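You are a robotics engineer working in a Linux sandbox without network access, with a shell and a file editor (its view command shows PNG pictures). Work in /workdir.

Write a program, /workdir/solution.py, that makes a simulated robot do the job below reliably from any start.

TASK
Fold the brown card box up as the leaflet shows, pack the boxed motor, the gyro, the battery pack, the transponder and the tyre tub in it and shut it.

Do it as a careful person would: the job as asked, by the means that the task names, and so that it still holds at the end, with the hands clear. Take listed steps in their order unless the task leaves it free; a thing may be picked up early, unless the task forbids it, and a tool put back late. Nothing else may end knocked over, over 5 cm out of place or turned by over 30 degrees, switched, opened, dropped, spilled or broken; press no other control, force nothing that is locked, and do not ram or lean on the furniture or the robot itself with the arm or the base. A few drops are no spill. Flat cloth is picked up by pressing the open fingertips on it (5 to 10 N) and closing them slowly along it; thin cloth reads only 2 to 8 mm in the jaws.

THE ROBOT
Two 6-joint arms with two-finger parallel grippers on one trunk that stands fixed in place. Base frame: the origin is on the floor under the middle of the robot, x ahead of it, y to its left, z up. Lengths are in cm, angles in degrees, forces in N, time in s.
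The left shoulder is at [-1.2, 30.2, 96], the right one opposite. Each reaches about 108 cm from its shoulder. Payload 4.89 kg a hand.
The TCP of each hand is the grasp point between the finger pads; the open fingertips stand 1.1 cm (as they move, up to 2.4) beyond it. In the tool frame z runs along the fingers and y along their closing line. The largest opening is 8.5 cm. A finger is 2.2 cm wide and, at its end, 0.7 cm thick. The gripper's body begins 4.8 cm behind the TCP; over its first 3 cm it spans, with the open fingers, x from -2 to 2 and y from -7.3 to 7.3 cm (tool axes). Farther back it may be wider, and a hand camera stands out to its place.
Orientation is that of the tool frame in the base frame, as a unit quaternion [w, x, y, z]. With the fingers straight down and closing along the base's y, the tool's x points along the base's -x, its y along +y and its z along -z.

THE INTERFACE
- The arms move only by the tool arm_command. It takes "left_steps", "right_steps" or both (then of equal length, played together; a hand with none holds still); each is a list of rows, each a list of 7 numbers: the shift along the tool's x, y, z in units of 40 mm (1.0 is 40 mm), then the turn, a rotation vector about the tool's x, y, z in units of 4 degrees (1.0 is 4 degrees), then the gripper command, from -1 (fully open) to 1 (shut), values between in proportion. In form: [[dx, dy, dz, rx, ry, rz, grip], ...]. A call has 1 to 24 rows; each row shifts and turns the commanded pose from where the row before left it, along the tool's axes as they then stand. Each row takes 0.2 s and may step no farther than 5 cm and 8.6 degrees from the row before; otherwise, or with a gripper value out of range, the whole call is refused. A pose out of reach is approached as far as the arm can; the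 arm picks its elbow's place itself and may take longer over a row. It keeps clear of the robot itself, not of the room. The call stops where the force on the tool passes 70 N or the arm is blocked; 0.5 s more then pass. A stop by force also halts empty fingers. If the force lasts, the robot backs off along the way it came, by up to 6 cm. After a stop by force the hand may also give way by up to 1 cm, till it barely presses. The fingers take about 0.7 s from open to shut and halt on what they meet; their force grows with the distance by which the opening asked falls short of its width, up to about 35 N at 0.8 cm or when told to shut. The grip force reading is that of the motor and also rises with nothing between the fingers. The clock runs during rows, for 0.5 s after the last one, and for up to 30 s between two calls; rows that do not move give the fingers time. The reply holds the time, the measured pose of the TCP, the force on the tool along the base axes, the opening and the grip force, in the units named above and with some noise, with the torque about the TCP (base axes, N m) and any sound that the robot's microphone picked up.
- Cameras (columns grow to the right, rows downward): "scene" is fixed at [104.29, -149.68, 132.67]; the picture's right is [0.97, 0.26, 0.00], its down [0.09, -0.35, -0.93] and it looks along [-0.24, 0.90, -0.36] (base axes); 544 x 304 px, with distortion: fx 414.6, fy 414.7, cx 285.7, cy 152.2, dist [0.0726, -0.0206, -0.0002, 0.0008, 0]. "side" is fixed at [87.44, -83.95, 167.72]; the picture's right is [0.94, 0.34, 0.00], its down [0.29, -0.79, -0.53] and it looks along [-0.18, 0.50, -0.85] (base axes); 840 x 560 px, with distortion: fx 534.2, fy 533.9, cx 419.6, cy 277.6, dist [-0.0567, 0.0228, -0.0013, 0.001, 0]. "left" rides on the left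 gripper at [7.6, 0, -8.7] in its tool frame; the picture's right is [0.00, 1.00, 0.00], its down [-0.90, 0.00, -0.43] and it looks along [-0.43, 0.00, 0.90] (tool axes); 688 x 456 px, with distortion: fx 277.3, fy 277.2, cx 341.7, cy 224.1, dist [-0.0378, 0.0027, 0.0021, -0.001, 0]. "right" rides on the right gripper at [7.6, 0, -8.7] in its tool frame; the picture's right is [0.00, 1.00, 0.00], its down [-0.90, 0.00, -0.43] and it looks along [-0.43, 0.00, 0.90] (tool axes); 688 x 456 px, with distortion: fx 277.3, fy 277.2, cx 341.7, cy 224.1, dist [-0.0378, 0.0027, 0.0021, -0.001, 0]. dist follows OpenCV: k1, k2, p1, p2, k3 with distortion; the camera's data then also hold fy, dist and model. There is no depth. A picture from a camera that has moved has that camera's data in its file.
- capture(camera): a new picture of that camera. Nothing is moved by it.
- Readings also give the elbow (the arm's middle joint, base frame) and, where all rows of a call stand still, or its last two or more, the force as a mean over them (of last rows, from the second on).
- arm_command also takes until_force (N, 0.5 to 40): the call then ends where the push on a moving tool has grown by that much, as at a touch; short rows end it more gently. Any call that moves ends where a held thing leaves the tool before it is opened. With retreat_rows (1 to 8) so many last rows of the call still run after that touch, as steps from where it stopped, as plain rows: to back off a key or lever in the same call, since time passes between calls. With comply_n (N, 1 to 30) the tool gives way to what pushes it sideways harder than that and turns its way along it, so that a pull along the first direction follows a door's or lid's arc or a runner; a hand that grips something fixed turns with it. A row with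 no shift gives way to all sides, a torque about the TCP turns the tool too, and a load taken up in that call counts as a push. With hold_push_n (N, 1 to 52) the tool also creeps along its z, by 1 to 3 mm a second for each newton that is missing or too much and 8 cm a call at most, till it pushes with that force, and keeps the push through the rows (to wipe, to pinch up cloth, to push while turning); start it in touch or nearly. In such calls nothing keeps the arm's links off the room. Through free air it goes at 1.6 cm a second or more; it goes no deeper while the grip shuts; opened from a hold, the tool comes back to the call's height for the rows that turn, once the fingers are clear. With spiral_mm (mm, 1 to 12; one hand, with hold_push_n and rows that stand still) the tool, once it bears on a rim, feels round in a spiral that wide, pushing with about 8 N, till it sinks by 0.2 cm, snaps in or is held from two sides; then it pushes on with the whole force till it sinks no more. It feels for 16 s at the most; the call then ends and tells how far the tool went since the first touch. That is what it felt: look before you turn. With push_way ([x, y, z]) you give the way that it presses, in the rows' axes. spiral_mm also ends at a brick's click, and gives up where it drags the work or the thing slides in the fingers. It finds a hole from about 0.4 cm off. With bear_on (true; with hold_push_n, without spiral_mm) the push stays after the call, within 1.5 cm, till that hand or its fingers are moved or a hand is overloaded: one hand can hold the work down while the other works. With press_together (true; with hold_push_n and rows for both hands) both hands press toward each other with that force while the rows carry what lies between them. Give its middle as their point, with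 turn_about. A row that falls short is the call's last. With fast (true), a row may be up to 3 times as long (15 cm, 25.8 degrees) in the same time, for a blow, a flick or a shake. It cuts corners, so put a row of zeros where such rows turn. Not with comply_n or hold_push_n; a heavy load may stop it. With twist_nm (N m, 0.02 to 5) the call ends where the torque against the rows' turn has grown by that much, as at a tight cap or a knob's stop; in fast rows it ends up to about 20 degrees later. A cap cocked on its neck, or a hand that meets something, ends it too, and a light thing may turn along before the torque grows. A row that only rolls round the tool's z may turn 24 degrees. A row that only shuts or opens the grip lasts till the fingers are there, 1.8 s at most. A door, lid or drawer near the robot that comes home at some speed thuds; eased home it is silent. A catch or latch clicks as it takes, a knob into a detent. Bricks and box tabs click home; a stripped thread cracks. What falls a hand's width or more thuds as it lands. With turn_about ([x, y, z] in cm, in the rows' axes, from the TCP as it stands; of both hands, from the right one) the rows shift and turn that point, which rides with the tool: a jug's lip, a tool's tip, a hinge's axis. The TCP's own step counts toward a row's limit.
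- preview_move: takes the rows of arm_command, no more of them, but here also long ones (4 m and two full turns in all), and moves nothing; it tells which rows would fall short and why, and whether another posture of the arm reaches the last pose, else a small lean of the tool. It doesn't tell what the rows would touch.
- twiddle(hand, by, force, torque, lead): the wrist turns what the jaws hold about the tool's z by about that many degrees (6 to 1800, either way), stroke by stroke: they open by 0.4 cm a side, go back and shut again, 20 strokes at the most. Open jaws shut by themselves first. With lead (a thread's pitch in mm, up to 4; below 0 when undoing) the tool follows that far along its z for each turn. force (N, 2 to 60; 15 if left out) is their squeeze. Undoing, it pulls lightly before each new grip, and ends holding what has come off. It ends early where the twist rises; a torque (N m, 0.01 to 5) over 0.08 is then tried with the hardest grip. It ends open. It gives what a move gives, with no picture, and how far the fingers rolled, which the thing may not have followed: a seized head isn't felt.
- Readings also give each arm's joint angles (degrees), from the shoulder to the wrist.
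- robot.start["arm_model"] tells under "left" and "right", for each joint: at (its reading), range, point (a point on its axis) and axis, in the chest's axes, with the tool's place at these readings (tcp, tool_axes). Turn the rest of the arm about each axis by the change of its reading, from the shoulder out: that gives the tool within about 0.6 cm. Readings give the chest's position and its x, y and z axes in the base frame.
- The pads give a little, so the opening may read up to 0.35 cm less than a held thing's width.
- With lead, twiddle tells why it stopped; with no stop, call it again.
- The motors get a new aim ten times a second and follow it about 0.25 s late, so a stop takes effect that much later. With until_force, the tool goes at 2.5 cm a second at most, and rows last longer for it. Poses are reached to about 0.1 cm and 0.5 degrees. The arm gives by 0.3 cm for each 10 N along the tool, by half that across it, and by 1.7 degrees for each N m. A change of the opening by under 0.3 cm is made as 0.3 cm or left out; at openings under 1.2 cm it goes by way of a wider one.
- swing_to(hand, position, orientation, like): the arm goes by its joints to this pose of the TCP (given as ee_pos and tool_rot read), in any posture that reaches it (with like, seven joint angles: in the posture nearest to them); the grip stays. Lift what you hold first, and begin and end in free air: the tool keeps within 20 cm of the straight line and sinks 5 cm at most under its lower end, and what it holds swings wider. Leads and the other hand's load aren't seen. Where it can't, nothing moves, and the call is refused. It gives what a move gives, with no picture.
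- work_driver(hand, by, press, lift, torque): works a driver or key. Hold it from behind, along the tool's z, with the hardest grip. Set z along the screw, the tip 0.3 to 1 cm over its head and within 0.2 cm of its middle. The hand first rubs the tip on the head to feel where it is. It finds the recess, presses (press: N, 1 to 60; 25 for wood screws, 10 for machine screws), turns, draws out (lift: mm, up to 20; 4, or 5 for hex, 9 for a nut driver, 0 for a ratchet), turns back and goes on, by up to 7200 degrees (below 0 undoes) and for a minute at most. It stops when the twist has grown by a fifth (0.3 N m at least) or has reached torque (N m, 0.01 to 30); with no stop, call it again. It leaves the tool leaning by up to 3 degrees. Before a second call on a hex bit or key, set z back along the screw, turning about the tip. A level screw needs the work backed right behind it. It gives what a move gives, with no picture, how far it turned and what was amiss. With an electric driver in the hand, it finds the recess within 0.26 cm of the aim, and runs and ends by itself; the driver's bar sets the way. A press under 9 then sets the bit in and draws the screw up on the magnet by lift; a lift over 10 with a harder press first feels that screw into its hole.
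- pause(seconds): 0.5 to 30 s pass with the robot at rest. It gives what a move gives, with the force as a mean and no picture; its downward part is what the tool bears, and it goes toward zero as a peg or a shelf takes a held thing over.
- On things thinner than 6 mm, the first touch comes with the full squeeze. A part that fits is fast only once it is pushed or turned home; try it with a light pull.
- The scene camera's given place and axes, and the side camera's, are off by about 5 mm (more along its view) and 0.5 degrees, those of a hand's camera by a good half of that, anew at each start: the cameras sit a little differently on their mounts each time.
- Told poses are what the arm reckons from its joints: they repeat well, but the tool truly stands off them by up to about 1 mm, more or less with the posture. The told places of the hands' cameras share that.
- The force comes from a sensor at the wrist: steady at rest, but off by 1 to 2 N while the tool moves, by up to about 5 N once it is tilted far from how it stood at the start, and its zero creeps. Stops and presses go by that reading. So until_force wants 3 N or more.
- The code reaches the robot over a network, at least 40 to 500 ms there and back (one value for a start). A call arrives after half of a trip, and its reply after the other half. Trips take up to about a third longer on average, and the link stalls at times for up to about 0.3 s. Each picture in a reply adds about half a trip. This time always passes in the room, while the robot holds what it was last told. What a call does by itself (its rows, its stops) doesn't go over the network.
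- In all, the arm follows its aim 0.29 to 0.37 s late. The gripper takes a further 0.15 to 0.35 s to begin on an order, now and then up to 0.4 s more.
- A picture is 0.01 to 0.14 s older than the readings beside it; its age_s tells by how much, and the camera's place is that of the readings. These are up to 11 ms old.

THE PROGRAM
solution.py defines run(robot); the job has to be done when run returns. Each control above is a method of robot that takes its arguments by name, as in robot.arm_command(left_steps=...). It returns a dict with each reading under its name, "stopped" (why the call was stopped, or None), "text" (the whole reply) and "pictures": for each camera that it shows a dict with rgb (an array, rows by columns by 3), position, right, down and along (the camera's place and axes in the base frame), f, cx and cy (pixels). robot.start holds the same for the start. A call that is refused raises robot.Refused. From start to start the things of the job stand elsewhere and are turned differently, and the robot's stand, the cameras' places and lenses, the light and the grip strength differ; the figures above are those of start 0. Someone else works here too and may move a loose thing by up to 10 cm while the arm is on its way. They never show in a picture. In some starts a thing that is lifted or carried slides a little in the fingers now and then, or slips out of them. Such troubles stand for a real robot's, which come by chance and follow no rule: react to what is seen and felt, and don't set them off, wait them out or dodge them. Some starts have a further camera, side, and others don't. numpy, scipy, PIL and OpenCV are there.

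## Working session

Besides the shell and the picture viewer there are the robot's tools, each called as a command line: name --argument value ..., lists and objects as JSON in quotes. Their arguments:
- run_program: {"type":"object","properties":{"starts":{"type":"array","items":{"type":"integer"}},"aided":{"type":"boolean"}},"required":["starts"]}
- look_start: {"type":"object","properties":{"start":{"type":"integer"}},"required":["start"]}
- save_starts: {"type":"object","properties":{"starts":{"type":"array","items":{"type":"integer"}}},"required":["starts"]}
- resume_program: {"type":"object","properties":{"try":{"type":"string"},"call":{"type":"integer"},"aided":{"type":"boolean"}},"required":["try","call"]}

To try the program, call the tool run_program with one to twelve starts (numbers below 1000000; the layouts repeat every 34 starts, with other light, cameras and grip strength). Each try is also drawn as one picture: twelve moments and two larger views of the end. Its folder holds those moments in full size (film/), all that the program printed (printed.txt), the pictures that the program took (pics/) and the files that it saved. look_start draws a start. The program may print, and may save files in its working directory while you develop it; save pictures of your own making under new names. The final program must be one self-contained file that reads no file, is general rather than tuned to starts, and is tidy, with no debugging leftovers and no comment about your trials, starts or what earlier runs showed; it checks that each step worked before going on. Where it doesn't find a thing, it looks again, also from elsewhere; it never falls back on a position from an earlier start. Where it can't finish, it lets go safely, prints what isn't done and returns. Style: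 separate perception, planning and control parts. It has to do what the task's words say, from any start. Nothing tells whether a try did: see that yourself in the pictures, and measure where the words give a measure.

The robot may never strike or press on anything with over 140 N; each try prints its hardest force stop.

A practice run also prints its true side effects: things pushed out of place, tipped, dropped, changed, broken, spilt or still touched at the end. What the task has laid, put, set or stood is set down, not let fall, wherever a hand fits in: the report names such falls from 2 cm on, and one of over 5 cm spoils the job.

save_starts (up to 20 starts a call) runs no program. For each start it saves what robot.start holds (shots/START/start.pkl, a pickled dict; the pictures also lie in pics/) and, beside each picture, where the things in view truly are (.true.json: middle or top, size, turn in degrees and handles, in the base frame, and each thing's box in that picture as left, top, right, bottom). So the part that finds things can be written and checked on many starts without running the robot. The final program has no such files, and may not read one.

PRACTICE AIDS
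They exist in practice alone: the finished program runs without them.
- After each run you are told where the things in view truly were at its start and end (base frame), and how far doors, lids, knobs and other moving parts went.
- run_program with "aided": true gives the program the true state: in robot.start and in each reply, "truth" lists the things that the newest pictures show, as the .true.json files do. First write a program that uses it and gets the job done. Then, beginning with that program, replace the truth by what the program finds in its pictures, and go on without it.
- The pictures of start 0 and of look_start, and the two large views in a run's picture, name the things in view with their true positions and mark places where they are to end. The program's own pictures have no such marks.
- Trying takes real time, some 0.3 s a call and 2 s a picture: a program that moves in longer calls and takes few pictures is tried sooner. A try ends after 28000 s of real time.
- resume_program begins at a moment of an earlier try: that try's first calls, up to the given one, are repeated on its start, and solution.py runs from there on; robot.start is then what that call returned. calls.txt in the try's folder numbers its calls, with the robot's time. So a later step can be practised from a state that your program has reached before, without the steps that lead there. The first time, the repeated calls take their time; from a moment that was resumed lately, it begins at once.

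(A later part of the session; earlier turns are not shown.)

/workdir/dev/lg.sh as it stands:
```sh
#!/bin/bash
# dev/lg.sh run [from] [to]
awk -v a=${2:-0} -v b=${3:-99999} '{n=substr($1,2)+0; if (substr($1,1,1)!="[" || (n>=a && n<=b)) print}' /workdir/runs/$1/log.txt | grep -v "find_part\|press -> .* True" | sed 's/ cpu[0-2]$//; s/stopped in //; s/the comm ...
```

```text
[130] Mishap: the card has not stayed as it should on trying to fold the right side up.
[333] Mishap: the card has not stayed as it should on trying to roll the front wall over the ears.
[370] Mishap: the card has not stayed as it should on trying to roll the front wall over the ears.
[405] Mishap: the card has not stayed as it should on trying to roll the front wall over the ears.
[534] Mishap: the fingers did not close on the boxed motor.
[669] The box is folded, packed and shut.

start 33: the program ran to its end; ended at 1641 s after 603 calls; force stops 0; side effects: none; picture: runs/078_start33/film.png
truly, at the start (base frame, cm): brown card box middle [76.3, -32.4, 74.1], turned 66.0 degrees; boxed motor middle [89.8, -58.8, 75.2], turned -60.0 degrees; brown card box inside top [76.2, -32.3, 74.3], turned 66.0 degrees; gyro middle [105.5, -42.9, 75.0], turned 43.0 degrees; battery pack middle [111.1, -51.5, 75.2], turned -173.0 degrees; transponder middle [66.3, 5.6, 75.0], turned 25.0 degrees; tyre tub middle [47.7, -7.3, 75.1], turned 32.0 degrees; brown card box right lid wing middle [63.0, -14.0, 74.1], turned to 0.0 degrees (shut 90.0, open 0.0); brown card box lid flap middle [50.5, -20.6, 74.1], turned to 0.0 degrees (shut 90.0, open 0.0); brown card box left back ear middle [62.2, -39.4, 74.1], turned to 0.0 degrees (shut 90.0, open 0.0); brown card box left lid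 wing middle [53.7, -34.3, 74.1], turned to 0.0 degrees (shut 90.0, open 0.0); brown card box right back ear middle [72.3, -17.1, 74.1], turned to 0.0 degrees (shut 90.0, open 0.0); brown card box lid middle [58.6, -24.3, 74.1], turned to -0.0 degrees (shut 90.0, open 0.0); brown card box left side middle [71.3, -43.5, 74.1], turned to 0.0 degrees (shut 90.0, open 0.0); card box leaflet middle [89.8, -9.1, 88.5], turned -45.0 degrees; brown card box back wall middle [67.2, -28.2, 74.1], turned to -0.0 degrees (shut 90.0, open 0.0)
truly, at the end (base frame, cm): brown card box middle [70.6, -27.9, 74.1], turned 50.0 degrees; boxed motor middle [75.2, -26.3, 75.5], turned -39.0 degrees; brown card box inside top [70.4, -27.8, 74.3], turned 50.0 degrees; gyro middle [71.9, -30.6, 75.3], turned -40.0 degrees; battery pack middle [67.8, -26.8, 75.5], turned -39.0 degrees; transponder middle [70.8, -22.5, 75.3], turned -39.0 degrees; tyre tub middle [66.7, -32.0, 75.4], turned 26.0 degrees; brown card box lid middle [70.0, -27.5, 79.2], turned to 92.8 degrees (shut 90.0, open 0.0); brown card box wall top middle [76.0, -32.5, 79.3], turned to 87.2 degrees (shut 90.0, open 0.0); brown card box left lid wing middle [64.5, -34.6, 77.3], turned to 95.8 degrees (shut 90.0, open 0.0); brown card box left side middle [64.4, -35.4, 76.7], turned to 89.6 degrees (shut 90.0, open 0.0); brown card box left front ear middle [71.7, -37.6, 76.7], turned to 89.6 degrees (shut 90.0, open 0.0); brown card box lid flap middle [75.4, -31.9, 77.1], turned to 86.2 degrees (shut 90.0, open 0.0); brown card box inner wall middle [75.8, -32.2, 76.8], turned to 92.7 degrees (shut 90.0, open 0.0); brown card box left back ear middle [60.7, -28.6, 76.7], turned to 89.4 degrees (shut 90.0, open 0.0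); brown card box front wall middle [76.3, -32.7, 76.7], turned to 89.5 degrees (shut 90.0, open 0.0)
truly, parts that move: brown card box right lid wing turns from 90 (shut) to 0 (open) degrees: 0 at the start, 0 to 167.9 on the way, 96.1 at the end; brown card box lid flap turns from 90 (shut) to 0 (open) degrees: 0 at the start, 0 to 94.4 on the way, 86.2 at the end; brown card box left back ear turns from 90 (shut) to 0 (open) degrees: 0 at the start, -37.6 to 164.7 on the way, 89.4 at the end; brown card box left lid wing turns from 90 (shut) to 0 (open) degrees: 0 at the start, -0.1 to 166.9 on the way, 95.8 at the end; brown card box right back ear turns from 90 (shut) to 0 (open) degrees: 0 at the start, -28.1 to 167.6 on the way, 89.4 at the end; brown card box lid turns from 90 (shut) to 0 (open) degrees: -0 at the start, -0.6 to 92.8 on the way, 92.8 at the end; brown card box left side turns from 90 (shut) to 0 (open) degrees: 0 at the start, 0 to 146.7 on the way, 89.6 at the end; brown card box back wall turns from 90 (shut) to 0 (open) degrees: -0 at the start, -0.2 to 90.6 on the way, 87.6 at the end
[78] Mishap: the finger does not meet the card's edge.
[87] Mishap: the card has not stayed as it should on trying to fold the left side up.
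[124] Mishap: the card has not stayed as it should on trying to fold the left side up.
[158] Mishap: the card has not stayed as it should on trying to fold the left side up.
[603] The box is folded, packed and shut.

start 22: the program ran to its end; ended at 1313 s after 479 calls; force stops 0; side effects: none; picture: runs/078_start22/film.png
truly, at the start (base frame, cm): brown card box middle [73.9, -28.6, 74.1], turned 45.0 degrees; boxed motor middle [109.0, -40.3, 75.2], turned -117.0 degrees; brown card box inside top [73.8, -28.4, 74.3], turned 45.0 degrees; gyro middle [92.8, -47.9, 75.0], turned -28.0 degrees; battery pack middle [98.4, -43.9, 75.2], turned -67.0 degrees; transponder middle [44.8, 0.9, 75.0], turned 13.0 degrees; tyre tub middle [68.0, 5.6, 75.1], turned -26.0 degrees; brown card box lid flap middle [53.8, -8.5, 74.1], turned to 0.0 degrees (shut 90.0, open 0.0); brown card box right lid wing middle [67.8, -6.8, 74.1], turned to 0.0 degrees (shut 90.0, open 0.0); brown card box lid middle [60.2, -14.9, 74.1], turned to 0.0 degrees (shut 90.0, open 0.0); brown card box left back ear middle [58.3, -30.2, 74.1], turned to 0.0 degrees (shut 90.0, open 0.0); brown card box left side middle [65.3, -37.2, 74.1], turned to 0.0 degrees (shut 90.0, open 0.0); brown card box left lid wing middle [52.1, -22.5, 74.1], turned to 0.0 degrees (shut 90.0, open 0.0); brown card box right back ear middle [75.5, -12.9, 74.1], turned to 0.0 degrees (shut 90.0, open 0.0); brown card box back wall middle [66.9, -21.5, 74.1], turned to -0.0 degrees (shut 90.0, open 0.0); card box leaflet middle [89.9, -8.8, 88.5], turned -45.0 degrees
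truly, at the end (base frame, cm): brown card box middle [70.9, -27.5, 74.1], turned 44.0 degrees; boxed motor middle [67.7, -25.6, 75.5], turned 134.0 degrees; brown card box inside top [70.7, -27.4, 74.3], turned 44.0 degrees; gyro middle [71.3, -22.2, 75.3], turned -45.0 degrees; battery pack middle [75.5, -26.3, 75.5], turned -46.0 degrees; transponder middle [71.7, -30.0, 75.3], turned -45.0 degrees; tyre tub middle [66.1, -31.3, 75.4], turned -72.0 degrees; brown card box lid middle [70.4, -27.0, 79.1], turned to 93.9 degrees (shut 90.0, open 0.0); brown card box wall top middle [75.8, -32.6, 79.3], turned to 88.7 degrees (shut 90.0, open 0.0); brown card box right lid wing middle [77.0, -20.9, 77.1], turned to 96.0 degrees (shut 90.0, open 0.0); brown card box right side middle [77.8, -20.7, 76.7], turned to 89.5 degrees (shut 90.0, open 0.0); brown card box right front ear middle [80.6, -27.8, 76.7], turned to 89.6 degrees (shut 90.0, open 0.0); brown card box lid flap middle [75.3, -32.0, 76.7], turned to 85.1 degrees (shut 90.0, open 0.0); brown card box inner wall middle [75.6, -32.3, 76.8], turned to 91.2 degrees (shut 90.0, open 0.0); brown card box front wall middle [76.1, -32.8, 76.7], turned to 89.5 degrees (shut 90.0, open 0.0); brown card box right back ear middle [70.8, -17.6, 76.7], turned to 89.5 degrees (shut 90.0, open 0.0)
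truly, parts that move: brown card box lid flap turns from 90 (shut) to 0 (open) degrees: 0 at the start, 0 to 93.7 on the way, 85.1 at the end; brown card box right lid wing turns from 90 (shut) to 0 (open) degrees: 0 at the start, 0 to 167.1 on the way, 96 at the end; brown card box lid turns from 90 (shut) to 0 (open) degrees: 0 at the start, -0.6 to 93.9 on the way, 93.9 at the end; brown card box left back ear turns from 90 (shut) to 0 (open) degrees: 0 at the start, -41 to 163.7 on the way, 89.4 at the end; brown card box left side turns from 90 (shut) to 0 (open) degrees: 0 at the start, 0 to 147.5 on the way, 89.5 at the end; brown card box left lid wing turns from 90 (shut) to 0 (open) degrees: 0 at the start, 0 to 164.4 on the way, 95 at the end; brown card box right back ear turns from 90 (shut) to 0 (open) degrees: 0 at the start, -34.5 to 165.1 on the way, 89.5 at the end; brown card box back wall turns from 90 (shut) to 0 (open) degrees: -0 at the start, -0.2 to 90.6 on the way, 87.8 at the end
[14] Mishap: the fingers did not close on the transponder.
[479] The box is folded, packed and shut.

start 29: the program ran to its end; ended at 1429 s after 512 calls; force stops 0; side effects: none; picture: runs/078_start29/film.png
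truly, at the start (base frame, cm): brown card box middle [76.5, -31.1, 74.1], turned 48.0 degrees; boxed motor middle [101.5, -39.0, 75.2], turned -139.0 degrees; brown card box inside top [76.4, -31.0, 74.3], turned 48.0 degrees; gyro middle [100.3, -54.5, 75.0], turned 46.0 degrees; battery pack middle [110.6, -32.0, 75.2], turned 53.0 degrees; transponder middle [62.2, 0.2, 75.0], turned 40.0 degrees; tyre tub middle [46.1, -10.0, 75.1], turned -94.0 degrees; brown card box lid flap middle [55.3, -12.2, 74.1], turned to 0.0 degrees (shut 90.0, open 0.0); brown card box right lid wing middle [69.2, -9.7, 74.1], turned to 0.0 degrees (shut 90.0, open 0.0); brown card box lid middle [62.0, -18.2, 74.1], turned to 0.0 degrees (shut 90.0, open 0.0); brown card box left back ear middle [61.0, -33.6, 74.1], turned to 0.0 degrees (shut 90.0, open 0.0); brown card box left lid wing middle [54.4, -26.3, 74.1], turned to 0.0 degrees (shut 90.0, open 0.0); brown card box right back ear middle [77.3, -15.4, 74.1], turned to 0.0 degrees (shut 90.0, open 0.0); card box leaflet middle [89.8, -9.1, 88.5], turned -45.0 degrees; brown card box left side middle [68.4, -40.2, 74.1], turned to 0.0 degrees (shut 90.0, open 0.0); brown card box back wall middle [69.1, -24.5, 74.1], turned to -0.0 degrees (shut 90.0, open 0.0)
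truly, at the end (base frame, cm): brown card box middle [69.8, -29.1, 74.1], turned 49.0 degrees; boxed motor middle [70.0, -24.1, 75.5], turned 138.0 degrees; brown card box inside top [69.7, -29.0, 74.3], turned 49.0 degrees; gyro middle [66.4, -28.2, 75.3], turned 139.0 degrees; battery pack middle [70.9, -31.9, 75.5], turned -42.0 degrees; transponder middle [74.6, -27.9, 75.3], turned -41.0 degrees; tyre tub middle [65.3, -33.6, 75.4], turned -91.0 degrees; brown card box lid middle [69.3, -28.7, 78.9], turned to 94.8 degrees (shut 90.0, open 0.0); brown card box wall top middle [75.1, -33.8, 79.3], turned to 88.8 degrees (shut 90.0, open 0.0); brown card box right lid wing middle [75.4, -22.1, 77.0], turned to 96.3 degrees (shut 90.0, open 0.0); brown card box right side middle [76.2, -21.9, 76.7], turned to 89.9 degrees (shut 90.0, open 0.0); brown card box right back ear middle [69.0, -19.3, 76.7], turned to 89.5 degrees (shut 90.0, open 0.0); brown card box right front ear middle [79.6, -28.8, 76.7], turned to 89.6 degrees (shut 90.0, open 0.0); brown card box back wall middle [64.2, -24.2, 76.7], turned to 87.7 degrees (shut 90.0, open 0.0); brown card box inner wall middle [74.9, -33.6, 76.8], turned to 91.5 degrees (shut 90.0, open 0.0); brown card box lid flap middle [74.5, -33.3, 76.5], turned to 83.7 degrees (shut 90.0, open 0.0)
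truly, parts that move: brown card box lid flap turns from 90 (shut) to 0 (open) degrees: 0 at the start, 0 to 93.4 on the way, 83.7 at the end; brown card box right lid wing turns from 90 (shut) to 0 (open) degrees: 0 at the start, 0 to 168 on the way, 96.3 at the end; brown card box lid turns from 90 (shut) to 0 (open) degrees: 0 at the start, -0.7 to 94.8 on the way, 94.8 at the end; brown card box left back ear turns from 90 (shut) to 0 (open) degrees: 0 at the start, -43.9 to 164.9 on the way, 89.5 at the end; brown card box left lid wing turns from 90 (shut) to 0 (open) degrees: 0 at the start, -0.2 to 166.7 on the way, 95.8 at the end; brown card box right back ear turns from 90 (shut) to 0 (open) degrees: 0 at the start, -38.5 to 164.9 on the way, 89.5 at the end; brown card box left side turns from 90 (shut) to 0 (open) degrees: 0 at the start, -0.2 to 148.3 on the way, 89.7 at the end; brown card box back wall turns from 90 (shut) to 0 (open) degrees: -0 at the start, -0.2 to 90.6 on the way, 87.7 at the end
[512] The box is folded, packed and shut.

start 19: the program ran to its end; ended at 1340 s after 497 calls; force stops 0; side effects: none; picture: runs/078_start19/film.png
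truly, at the start (base frame, cm): brown card box middle [75.8, -30.0, 74.1], turned 61.0 degrees; boxed motor middle [102.7, -35.4, 75.2], turned 176.0 degrees; brown card box inside top [75.7, -30.0, 74.3], turned 61.0 degrees; gyro middle [96.8, -44.0, 75.0], turned -163.0 degrees; battery pack middle [93.1, -62.6, 75.2], turned 104.0 degrees; transponder middle [55.4, -4.1, 75.0], turned 96.0 degrees; tyre tub middle [46.4, -11.8, 75.1], turned -28.0 degrees; brown card box left lid wing middle [53.1, -30.2, 74.1], turned to 0.0 degrees (shut 90.0, open 0.0); brown card box right lid wing middle [63.9, -10.7, 74.1], turned to 0.0 degrees (shut 90.0, open 0.0); brown card box left back ear middle [61.2, -35.9, 74.1], turned to 0.0 degrees (shut 90.0, open 0.0); brown card box lid flap middle [50.9, -16.3, 74.1], turned to 0.0 degrees (shut 90.0, open 0.0); brown card box lid middle [58.8, -20.6, 74.1], turned to 0.0 degrees (shut 90.0, open 0.0); brown card box right back ear middle [73.0, -14.6, 74.1], turned to 0.0 degrees (shut 90.0, open 0.0); brown card box left side middle [69.9, -40.7, 74.1], turned to 0.0 degrees (shut 90.0, open 0.0); card box leaflet middle [89.8, -9.1, 88.5], turned -45.0 degrees; brown card box back wall middle [67.1, -25.2, 74.1], turned to -0.0 degrees (shut 90.0, open 0.0)
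truly, at the end (base frame, cm): brown card box middle [71.6, -28.9, 74.1], turned 51.0 degrees; boxed motor middle [75.9, -27.2, 75.5], turned 141.0 degrees; brown card box inside top [71.5, -28.8, 74.3], turned 51.0 degrees; gyro middle [71.4, -23.6, 75.3], turned 141.0 degrees; battery pack middle [72.6, -31.2, 75.5], turned 141.0 degrees; transponder middle [68.1, -27.7, 75.3], turned 141.0 degrees; tyre tub middle [67.5, -33.3, 75.4], turned -27.0 degrees; brown card box lid middle [71.1, -28.5, 79.0], turned to 94.5 degrees (shut 90.0, open 0.0); brown card box wall top middle [77.1, -33.4, 79.3], turned to 88.3 degrees (shut 90.0, open 0.0); brown card box left lid wing middle [65.6, -35.6, 77.0], turned to 96.0 degrees (shut 90.0, open 0.0); brown card box left side middle [65.5, -36.4, 76.7], turned to 89.6 degrees (shut 90.0, open 0.0); brown card box left front ear middle [72.9, -38.6, 76.7], turned to 89.6 degrees (shut 90.0, open 0.0); brown card box inner wall middle [76.9, -33.2, 76.8], turned to 92.1 degrees (shut 90.0, open 0.0); brown card box lid flap middle [76.5, -32.9, 76.6], turned to 83.8 degrees (shut 90.0, open 0.0); brown card box left back ear middle [61.8, -29.7, 76.7], turned to 89.5 degrees (shut 90.0, open 0.0); brown card box front wall middle [77.4, -33.6, 76.7], turned to 89.5 degrees (shut 90.0, open 0.0)
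truly, parts that move: brown card box left lid wing turns from 90 (shut) to 0 (open) degrees: 0 at the start, -0.2 to 167.1 on the way, 96 at the end; brown card box right lid wing turns from 90 (shut) to 0 (open) degrees: 0 at the start, 0 to 166.9 on the way, 95.7 at the end; brown card box left back ear turns from 90 (shut) to 0 (open) degrees: 0 at the start, -39.4 to 164.6 on the way, 89.5 at the end; brown card box lid flap turns from 90 (shut) to 0 (open) degrees: 0 at the start, 0 to 94.6 on the way, 83.8 at the end; brown card box lid turns from 90 (shut) to 0 (open) degrees: 0 at the start, -0.6 to 94.5 on the way, 94.5 at the end; brown card box right back ear turns from 90 (shut) to 0 (open) degrees: 0 at the start, -25.2 to 165.9 on the way, 89.8 at the end; brown card box left side turns from 90 (shut) to 0 (open) degrees: 0 at the start, 0 to 147 on the way, 89.6 at the end; brown card box back wall turns from 90 (shut) to 0 (open) degrees: -0 at the start, -0.2 to 90.6 on the way, 87.8 at the end
[497] The box is folded, packed and shut.

start 23: the program ran to its end; ended at 1491 s after 559 calls; force stops 0; side effects: none; picture: runs/078_start23/film.png
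truly, at the start (base frame, cm): brown card box middle [80.0, -28.9, 74.1], turned 55.0 degrees; boxed motor middle [95.0, -54.6, 75.2], turned -79.0 degrees; brown card box inside top [79.9, -28.8, 74.3], turned 55.0 degrees; gyro middle [88.6, -50.0, 75.0], turned -109.0 degrees; battery pack middle [106.2, -46.5, 75.2], turned -64.0 degrees; transponder middle [64.7, 18.0, 75.0], turned -111.0 degrees; tyre tub middle [62.2, 2.6, 75.1], turned 20.0 degrees; brown card box left back ear middle [64.9, -33.1, 74.1], turned to 0.0 degrees (shut 90.0, open 0.0); brown card box left side middle [73.0, -38.8, 74.1], turned to 0.0 degrees (shut 90.0, open 0.0); brown card box left lid wing middle [57.5, -26.6, 74.1], turned to 0.0 degrees (shut 90.0, open 0.0); brown card box right lid wing middle [70.3, -8.4, 74.1], turned to 0.0 degrees (shut 90.0, open 0.0); brown card box lid flap middle [56.8, -12.5, 74.1], turned to 0.0 degrees (shut 90.0, open 0.0); card box leaflet middle [93.4, -5.6, 88.5], turned -45.0 degrees; brown card box left front ear middle [81.1, -44.6, 74.1], turned to -0.0 degrees (shut 90.0, open 0.0); brown card box back wall middle [71.9, -23.1, 74.1], turned to -0.0 degrees (shut 90.0, open 0.0); brown card box right back ear middle [78.9, -13.2, 74.1], turned to 0.0 degrees (shut 90.0, open 0.0)
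truly, at the end (base frame, cm): brown card box middle [74.9, -25.0, 74.1], turned 54.0 degrees; boxed motor middle [79.3, -23.4, 75.5], turned -36.0 degrees; brown card box inside top [74.8, -24.9, 74.3], turned 54.0 degrees; gyro middle [74.7, -20.0, 75.3], turned -36.0 degrees; battery pack middle [71.6, -24.3, 75.5], turned 144.0 degrees; transponder middle [76.5, -28.0, 75.3], turned -37.0 degrees; tyre tub middle [71.3, -29.6, 75.4], turned 11.0 degrees; brown card box lid middle [74.3, -24.6, 79.0], turned to 94.6 degrees (shut 90.0, open 0.0); brown card box wall top middle [80.6, -29.2, 79.3], turned to 88.7 degrees (shut 90.0, open 0.0); brown card box left lid wing middle [69.2, -32.0, 77.0], turned to 95.6 degrees (shut 90.0, open 0.0); brown card box left side middle [69.2, -32.8, 76.7], turned to 90.1 degrees (shut 90.0, open 0.0); brown card box left front ear middle [76.7, -34.6, 76.7], turned to 89.6 degrees (shut 90.0, open 0.0); brown card box left back ear middle [65.2, -26.3, 76.7], turned to 89.5 degrees (shut 90.0, open 0.0); brown card box inner wall middle [80.4, -29.0, 76.8], turned to 91.5 degrees (shut 90.0, open 0.0); brown card box lid flap middle [80.0, -28.8, 76.6], turned to 84.0 degrees (shut 90.0, open 0.0); brown card box front wall middle [80.9, -29.4, 76.7], turned to 89.5 degrees (shut 90.0, open 0.0)
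truly, parts that move: brown card box left back ear turns from 90 (shut) to 0 (open) degrees: 0 at the start, -36.3 to 163.8 on the way, 89.5 at the end; brown card box left side turns from 90 (shut) to 0 (open) degrees: 0 at the start, 0 to 146.3 on the way, 90.1 at the end; brown card box left lid wing turns from 90 (shut) to 0 (open) degrees: 0 at the start, -0.2 to 166.9 on the way, 95.6 at the end; brown card box right lid wing turns from 90 (shut) to 0 (open) degrees: 0 at the start, 0 to 168.5 on the way, 96.1 at the end; brown card box lid flap turns from 90 (shut) to 0 (open) degrees: 0 at the start, 0 to 94.8 on the way, 84 at the end; brown card box left front ear turns from 90 (shut) to 0 (open) degrees: -0 at the start, -36.4 to 165 on the way, 89.6 at the end; brown card box back wall turns from 90 (shut) to 0 (open) degrees: -0 at the start, -0.2 to 90.6 on the way, 87.7 at the end; brown card box right back ear turns from 90 (shut) to 0 (open) degrees: 0 at the start, -27.6 to 163.3 on the way, 89.5 at the end
[115] Mishap: the card has not stayed as it should on trying to fold the right side up.
[258] Mishap: the finger does not meet the card's edge.
[267] Mishap: the card has not stayed as it should on trying to crease the top of the front wall.
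[559] The box is folded, packed and shut.

start 24: the program ran to its end; ended at 1375 s after 488 calls; force stops 0; side effects: none; picture: runs/078_start24/film.png
truly, at the start (base frame, cm): brown card box middle [76.5, -27.8, 74.1], turned 54.0 degrees; boxed motor middle [107.6, -32.2, 75.2], turned -26.0 degrees; brown card box inside top [76.4, -27.7, 74.3], turned 54.0 degrees; gyro middle [108.7, -48.5, 75.0], turned 81.0 degrees; battery pack middle [83.2, -55.4, 75.2], turned 150.0 degrees; transponder middle [49.7, 7.2, 75.0], turned -114.0 degrees; tyre tub middle [62.9, 3.4, 75.1], turned -85.0 degrees; brown card box left back ear middle [61.3, -31.8, 74.1], turned to 0.0 degrees (shut 90.0, open 0.0); brown card box left lid wing middle [54.0, -25.2, 74.1], turned to 0.0 degrees (shut 90.0, open 0.0); brown card box left side middle [69.3, -37.7, 74.1], turned to 0.0 degrees (shut 90.0, open 0.0); brown card box right lid wing middle [67.1, -7.2, 74.1], turned to 0.0 degrees (shut 90.0, open 0.0); brown card box left front ear middle [77.4, -43.6, 74.1], turned to -0.0 degrees (shut 90.0, open 0.0); brown card box lid flap middle [53.5, -11.1, 74.1], turned to 0.0 degrees (shut 90.0, open 0.0); brown card box back wall middle [68.4, -21.9, 74.1], turned to -0.0 degrees (shut 90.0, open 0.0); brown card box lid middle [60.8, -16.4, 74.1], turned to 0.0 degrees (shut 90.0, open 0.0); brown card box right back ear middle [75.7, -12.1, 74.1], turned to 0.0 degrees (shut 90.0, open 0.0)
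truly, at the end (base frame, cm): brown card box middle [71.5, -28.7, 74.1], turned 54.0 degrees; boxed motor middle [76.2, -26.8, 75.5], turned -36.0 degrees; brown card box inside top [71.4, -28.6, 74.3], turned 54.0 degrees; gyro middle [72.7, -31.0, 75.3], turned 143.0 degrees; battery pack middle [71.2, -23.2, 75.5], turned 144.0 degrees; transponder middle [68.1, -27.5, 75.3], turned -36.0 degrees; tyre tub middle [67.2, -33.0, 75.4], turned -85.0 degrees; brown card box lid middle [70.9, -28.3, 78.9], turned to 95.0 degrees (shut 90.0, open 0.0); brown card box wall top middle [77.2, -32.9, 79.3], turned to 87.9 degrees (shut 90.0, open 0.0); brown card box left lid wing middle [65.8, -35.7, 77.0], turned to 96.0 degrees (shut 90.0, open 0.0); brown card box left side middle [65.8, -36.6, 76.7], turned to 89.8 degrees (shut 90.0, open 0.0); brown card box left front ear middle [73.3, -38.4, 76.7], turned to 89.6 degrees (shut 90.0, open 0.0); brown card box left back ear middle [61.8, -30.1, 76.7], turned to 89.5 degrees (shut 90.0, open 0.0); brown card box inner wall middle [77.0, -32.7, 76.8], turned to 92.6 degrees (shut 90.0, open 0.0); brown card box lid flap middle [76.6, -32.5, 76.5], turned to 83.2 degrees (shut 90.0, open 0.0); brown card box front wall middle [77.5, -33.1, 76.7], turned to 89.5 degrees (shut 90.0, open 0.0)
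truly, parts that move: brown card box left back ear turns from 90 (shut) to 0 (open) degrees: 0 at the start, -43.2 to 165 on the way, 89.5 at the end; brown card box left lid wing turns from 90 (shut) to 0 (open) degrees: 0 at the start, -0.2 to 167.2 on the way, 96 at the end; brown card box left side turns from 90 (shut) to 0 (open) degrees: 0 at the start, 0 to 148.3 on the way, 89.8 at the end; brown card box right lid wing turns from 90 (shut) to 0 (open) degrees: 0 at the start, 0 to 167 on the way, 95.7 at the end; brown card box left front ear turns from 90 (shut) to 0 (open) degrees: -0 at the start, -43.3 to 165.1 on the way, 89.6 at the end; brown card box lid flap turns from 90 (shut) to 0 (open) degrees: 0 at the start, 0 to 95 on the way, 83.2 at the end; brown card box back wall turns from 90 (shut) to 0 (open) degrees: -0 at the start, -0.2 to 90.6 on the way, 87.7 at the end; brown card box lid turns from 90 (shut) to 0 (open) degrees: 0 at the start, -0.6 to 95 on the way, 95 at the end
[488] The box is folded, packed and shut.

start 11: the program ran to its end; ended at 1657 s after 639 calls; force stops 0; side effects: none; picture: runs/078_start11/film.png
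truly, at the start (base frame, cm): brown card box middle [72.3, 32.9, 74.1], turned 104.0 degrees; boxed motor middle [102.1, 21.6, 75.2], turned 38.0 degrees; brown card box inside top [72.2, 32.9, 74.3], turned 104.0 degrees; gyro middle [102.4, 51.8, 75.0], turned 118.0 degrees; battery pack middle [100.2, 41.8, 75.2], turned -46.0 degrees; transponder middle [34.1, 39.9, 75.0], turned -54.0 degrees; tyre tub middle [34.9, 23.9, 75.1], turned 136.0 degrees; brown card box left lid wing middle [55.8, 17.4, 74.1], turned to 0.0 degrees (shut 90.0, open 0.0); brown card box left back ear middle [65.6, 18.7, 74.1], turned to 0.0 degrees (shut 90.0, open 0.0); brown card box right lid wing middle [50.5, 39.0, 74.1], turned to 0.0 degrees (shut 90.0, open 0.0); brown card box left side middle [75.3, 21.1, 74.1], turned to 0.0 degrees (shut 90.0, open 0.0); brown card box lid middle [53.5, 28.2, 74.1], turned to 0.0 degrees (shut 90.0, open 0.0); brown card box right back ear middle [59.7, 42.4, 74.1], turned to 0.0 degrees (shut 90.0, open 0.0); card box leaflet middle [70.0, 57.0, 88.5], turned 0.0 degrees; brown card box lid flap middle [44.7, 26.1, 74.1], turned to 0.0 degrees (shut 90.0, open 0.0); brown card box back wall middle [62.6, 30.5, 74.1], turned to -0.0 degrees (shut 90.0, open 0.0)
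truly, at the end (base frame, cm): brown card box middle [59.5, 29.5, 74.2], turned 110.0 degrees; boxed motor middle [102.1, 21.6, 75.2], turned 38.0 degrees; brown card box inside top [59.3, 29.5, 74.3], turned 110.0 degrees; gyro middle [102.4, 51.8, 75.0], turned 118.0 degrees; battery pack middle [100.2, 41.8, 75.2], turned -46.0 degrees; transponder middle [38.4, 42.2, 75.0], turned -54.0 degrees; tyre tub middle [26.5, 46.2, 75.1], turned 136.0 degrees; brown card box right lid wing middle [37.1, 33.1, 74.2], turned to 0.6 degrees (shut 90.0, open 0.0); brown card box lid middle [41.3, 22.8, 74.1], turned to 0.1 degrees (shut 90.0, open 0.0); brown card box right back ear middle [50.6, 33.5, 76.8], turned to 92.0 degrees (shut 90.0, open 0.0); brown card box lid flap middle [32.8, 19.6, 74.2], turned to 0.1 degrees (shut 90.0, open 0.0); brown card box back wall middle [50.1, 26.0, 74.2], turned to -0.1 degrees (shut 90.0, open 0.0); brown card box left back ear middle [55.3, 20.7, 76.8], turned to 90.8 degrees (shut 90.0, open 0.0); brown card box right side middle [56.1, 38.6, 76.7], turned to 88.8 degrees (shut 90.0, open 0.0); brown card box left lid wing middle [44.9, 12.2, 74.2], turned to 0.1 degrees (shut 90.0, open 0.0); brown card box left side middle [62.9, 20.4, 76.7], turned to 88.8 degrees (shut 90.0, open 0.0)
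truly, parts that move: brown card box left lid wing turns from 90 (shut) to 0 (open) degrees: 0 at the start, -5 to 0.5 on the way, 0.1 at the end; brown card box left back ear turns from 90 (shut) to 0 (open) degrees: 0 at the start, -38.8 to 162.4 on the way, 90.8 at the end; brown card box right lid wing turns from 90 (shut) to 0 (open) degrees: 0 at the start, 0 to 0.6 on the way, 0.6 at the end; brown card box left side turns from 90 (shut) to 0 (open) degrees: 0 at the start, 0 to 147.3 on the way, 88.8 at the end; brown card box lid turns from 90 (shut) to 0 (open) degrees: 0 at the start, -0.1 to 0.2 on the way, 0.1 at the end; brown card box right back ear turns from 90 (shut) to 0 (open) degrees: 0 at the start, -43 to 164.1 on the way, 92 at the end; brown card box lid flap turns from 90 (shut) to 0 (open) degrees: 0 at the start, 0 to 0.1 on the way, 0.1 at the end; brown card box back wall turns from 90 (shut) to 0 (open) degrees: -0 at the start, -0.1 to 0.4 on the way, -0.1 at the end
[106] Mishap: the finger does not meet the card's edge.
[117] Mishap: the card has not stayed as it should on trying to fold the right side up.
[334] Mishap: the card has not stayed as it should on trying to roll the front wall over the ears.
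[402] Mishap: the finger does not meet the card's edge.
[412] Mishap: the card has not stayed as it should on trying to fold the left wing up.
[449] Mishap: the finger does not meet the card's edge.
[459] Mishap: the card has not stayed as it should on trying to fold the left wing up.
[494] Mishap: the finger does not meet the card's edge.
[504] Mishap: the card has not stayed as it should on trying to fold the left wing up.
[539] Mishap: the finger does not meet the card's edge.
[549] Mishap: the card has not stayed as it should on trying to fold the left wing up.
[584] Mishap: the finger does not meet the card's edge.
[594] Mishap: the card has not stayed as it should on trying to fold the left wing up.
[629] Mishap: the finger does not meet the card's edge.
[639] Mishap: the card has not stayed as it should on trying to fold the left wing up.
[639] Stopped: no success in 6 tries. Not done: fold the left wing up; fold the right wing up; fold the flap up; pack the boxed motor; pack the gyro; pack the battery pack; pack the transponder; pack the tyre tub; raise the lid; shut the box.

start 26: the program ran to its end; ended at 1167 s after 456 calls; force stops 0; side effects: none; picture: runs/078_start26/film.png
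truly, at the start (base frame, cm): brown card box middle [73.4, 38.1, 74.1], turned 99.0 degrees; boxed motor middle [103.8, 25.7, 75.2], turned -127.0 degrees; brown card box inside top [73.2, 38.1, 74.3], turned 99.0 degrees; gyro middle [101.4, 54.7, 75.0], turned 35.0 degrees; battery pack middle [98.6, 62.8, 75.2], turned -40.0 degrees; transponder middle [32.6, 55.5, 75.0], turned 93.0 degrees; tyre tub middle [35.3, 36.9, 75.1], turned 73.0 degrees; brown card box right lid wing middle [52.1, 45.9, 74.1], turned to 0.0 degrees (shut 90.0, open 0.0); brown card box left lid wing middle [55.7, 24.0, 74.1], turned to 0.0 degrees (shut 90.0, open 0.0); brown card box lid flap middle [45.4, 33.5, 74.1], turned to 0.0 degrees (shut 90.0, open 0.0); brown card box left back ear middle [65.6, 24.5, 74.1], turned to 0.0 degrees (shut 90.0, open 0.0); brown card box lid middle [54.2, 35.0, 74.1], turned to 0.0 degrees (shut 90.0, open 0.0); brown card box right back ear middle [61.7, 48.6, 74.1], turned to 0.0 degrees (shut 90.0, open 0.0); card box leaflet middle [70.0, 62.0, 88.5], turned 0.0 degrees; brown card box back wall middle [63.6, 36.5, 74.1], turned to -0.0 degrees (shut 90.0, open 0.0); brown card box left side middle [75.4, 26.1, 74.1], turned to 0.0 degrees (shut 90.0, open 0.0)
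truly, at the end (base frame, cm): brown card box middle [62.8, 32.2, 74.2], turned 111.0 degrees; boxed motor middle [103.8, 25.7, 75.2], turned -127.0 degrees; brown card box inside top [62.7, 32.2, 74.3], turned 111.0 degrees; gyro middle [101.4, 54.7, 75.0], turned 35.0 degrees; battery pack middle [98.6, 62.8, 75.2], turned -40.0 degrees; transponder middle [32.6, 55.5, 75.0], turned 93.0 degrees; tyre tub middle [29.2, 43.2, 75.1], turned 73.0 degrees; brown card box left back ear middle [58.8, 23.4, 76.7], turned to 92.8 degrees (shut 90.0, open 0.0); brown card box left side middle [66.3, 23.2, 76.7], turned to 90.0 degrees (shut 90.0, open 0.0); brown card box left lid wing middle [48.4, 14.8, 74.1], turned to -1.1 degrees (shut 90.0, open 0.0); brown card box back wall middle [53.5, 28.7, 74.2], turned to -0.1 degrees (shut 90.0, open 0.0); brown card box lid middle [44.7, 25.3, 74.1], turned to 0.1 degrees (shut 90.0, open 0.0); brown card box right back ear middle [53.8, 36.1, 76.7], turned to 90.3 degrees (shut 90.0, open 0.0); brown card box wall top middle [69.5, 34.8, 79.3], turned to 84.6 degrees (shut 90.0, open 0.0); brown card box left front ear middle [71.9, 28.5, 76.7], turned to 89.6 degrees (shut 90.0, open 0.0); brown card box inner wall middle [69.1, 34.6, 76.8], turned to 94.6 degrees (shut 90.0, open 0.0)
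truly, parts that move: brown card box right lid wing turns from 90 (shut) to 0 (open) degrees: 0 at the start, 0 to 0.4 on the way, 0.4 at the end; brown card box left lid wing turns from 90 (shut) to 0 (open) degrees: 0 at the start, -8.6 to 0.2 on the way, -1.1 at the end; brown card box lid flap turns from 90 (shut) to 0 (open) degrees: 0 at the start, 0 to 0.2 on the way, 0.2 at the end; brown card box left back ear turns from 90 (shut) to 0 (open) degrees: 0 at the start, -39 to 165.5 on the way, 92.8 at the end; brown card box lid turns from 90 (shut) to 0 (open) degrees: 0 at the start, -0.1 to 0.1 on the way, 0.1 at the end; brown card box right back ear turns from 90 (shut) to 0 (open) degrees: 0 at the start, -44.6 to 161.2 on the way, 90.3 at the end; brown card box back wall turns from 90 (shut) to 0 (open) degrees: -0 at the start, -0.1 to 0.4 on the way, -0.1 at the end; brown card box left side turns from 90 (shut) to 0 (open) degrees: 0 at the start, -0.1 to 147.1 on the way, 90 at the end
[350] Mishap: the finger does not meet the card's edge.
[360] Mishap: the card has not stayed as it should on trying to fold the left wing up.
[362] Mishap: a pose was out of reach.
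[397] Mishap: the finger does not meet the card's edge.
[407] Mishap: the card has not stayed as it should on trying to fold the left wing up.
[409] Mishap: a pose was out of reach.
[444] Mishap: the finger does not meet the card's edge.
[454] Mishap: the card has not stayed as it should on trying to fold the left wing up.
[456] Mishap: a pose was out of reach.
[456] Stopped: no success in 6 tries. Not done: fold the left wing up; fold the right wing up; fold the flap up; pack the boxed motor; pack the gyro; pack the battery pack; pack the transponder; pack the tyre tub; raise the lid; shut the box.
```

```bash
cd /workdir; W=170 dev/lg.sh 078_start11 375 462 | grep -v "grip ->"; echo; W=170 dev/lg.sh 078_start26 320 365 | grep -v "grip ->"
```

```text
[380 1049s] check_place -> right boxerr [ 0.13 -0.12] -0.1
[382 1053s] take_up -> right rolled False hold [ 5.12 15.35  2.95] lean 32
[386 1060s] feel_level -> None
[391 1068s] meet_edge -> z1.23 out 3.02 F 6.2 -1.0
[394 1075s] feel_level -> 0.0759
[402 1089s] press -> right False want 9.0 got 3.2
[402 1089s] meet_edge TROUBLE the finger does not meet the cards edge
[402 1089s] lift_edge TROUBLE the finger does not meet the cards edge
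[402 1089s] PRINT Mishap: the finger does not meet the cards edge.
[409 1108s] fold_state -> {left wing: 4} n1 truth {left back ear: 91, left side: 89, right back ear: 92, wall top: 82, left front ear: 90, inner wall: 97}
[409 1108s] fold_state -> {left wing: 12} n1 truth {left back ear: 91, left side: 89, right back ear: 92, wall top: 82, left front ear: 90, inner wall: 97}
[412 1118s] fold_state -> {left wing: 0} n2 truth {right back ear: 92, left back ear: 91, right side: 89, left side: 89}
[412 1118s] fold_state -> {left wing: 4} n2 truth {right back ear: 92, left back ear: 91, right side: 89, left side: 89}
[412 1118s] check_fold TROUBLE the card has not stayed as it should on trying to fold the left wing up
[412 1118s] PRINT Mishap: the card has not stayed as it should on trying to fold the left wing up.
[417 1133s] survey -> boxerr [ 0.14 -0.08] -0.1 at (39.7,14.2,111) boxed motor err [-0.29  0.26] 0; gyro err [0.11 0.14] 0; battery pack err [-0.08  0.3 ] 1; tyre tub err
[417 1133s] take_up ======== fold the left wing up
[419 1141s] check_place -> left boxerr [ 0.14 -0.08] -0.1
[426 1157s] check_place -> right boxerr [ 0.14 -0.08] -0.1
[428 1161s] take_up -> right rolled False hold [ 5.12 15.35  2.95] lean 32
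[432 1168s] feel_level -> None
[438 1178s] meet_edge -> z1.24 out 3.04 F 7.7 0.1
[441 1185s] feel_level -> 0.0134
[449 1199s] press -> right False want 9.0 got 4.9
[449 1199s] meet_edge TROUBLE the finger does not meet the cards edge
[449 1199s] lift_edge TROUBLE the finger does not meet the cards edge
[449 1199s] PRINT Mishap: the finger does not meet the cards edge.
[456 1218s] fold_state -> {left wing: 2} n1 truth {left back ear: 91, left side: 89, right back ear: 92, wall top: 82, left front ear: 90, inner wall: 97}
[456 1218s] fold_state -> {left wing: 0} n1 truth {left back ear: 91, left side: 89, right back ear: 92, wall top: 82, left front ear: 90, inner wall: 97}
[459 1228s] fold_state -> {left wing: 0} n2 truth {right lid wing: 1, right back ear: 92, left back ear: 91, right side: 89, left side: 89}
[459 1228s] fold_state -> {left wing: 4} n2 truth {right lid wing: 1, right back ear: 92, left back ear: 91, right side: 89, left side: 89}
[459 1228s] check_fold TROUBLE the card has not stayed as it should on trying to fold the left wing up
[459 1228s] PRINT Mishap: the card has not stayed as it should on trying to fold the left wing up.

[326 863s] check_place -> right boxerr [0.2  0.22] -0.5
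[328 867s] take_up -> right rolled False hold [ 5.12 18.35  2.95] lean 32
[332 873s] feel_level -> None
[338 883s] meet_edge -> z1.24 out 2.17 F 5.9 -0.8
[342 891s] feel_level -> -0.284
[350 905s] press -> right False want 9.0 got 3.2
[350 905s] meet_edge TROUBLE the finger does not meet the cards edge
[350 905s] lift_edge TROUBLE the finger does not meet the cards edge
[350 905s] PRINT Mishap: the finger does not meet the cards edge.
[357 923s] fold_state -> {left wing: 34} n1 truth {left back ear: 93, left side: 90, left lid wing: -1, right back ear: 90, wall top: 84, left front ear: 90, inner wall: 
[357 923s] fold_state -> {left wing: 24} n1 truth {left back ear: 93, left side: 90, left lid wing: -1, right back ear: 90, wall top: 84, left front ear: 90, inner wall: 
[360 936s] fold_state -> {left wing: 0} n2 truth {right back ear: 90, left back ear: 93, right side: 90, left lid wing: -1, left side: 90}
[360 936s] fold_state -> {left wing: 0} n2 truth {right back ear: 90, left back ear: 93, right side: 90, left lid wing: -1, left side: 90}
[360 936s] check_fold TROUBLE the card has not stayed as it should on trying to fold the left wing up
[360 936s] PRINT Mishap: the card has not stayed as it should on trying to fold the left wing up.
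[362 944s] TXT right hand out of reach, approached as far as the arm can: row 3 (row 3: the arm would meet the robots body; short by 1.4 cm and 2.0 degrees) [14.9, 13.9, 
[362 944s] survey TROUBLE a pose was out of reach
[362 944s] PRINT Mishap: a pose was out of reach.
```

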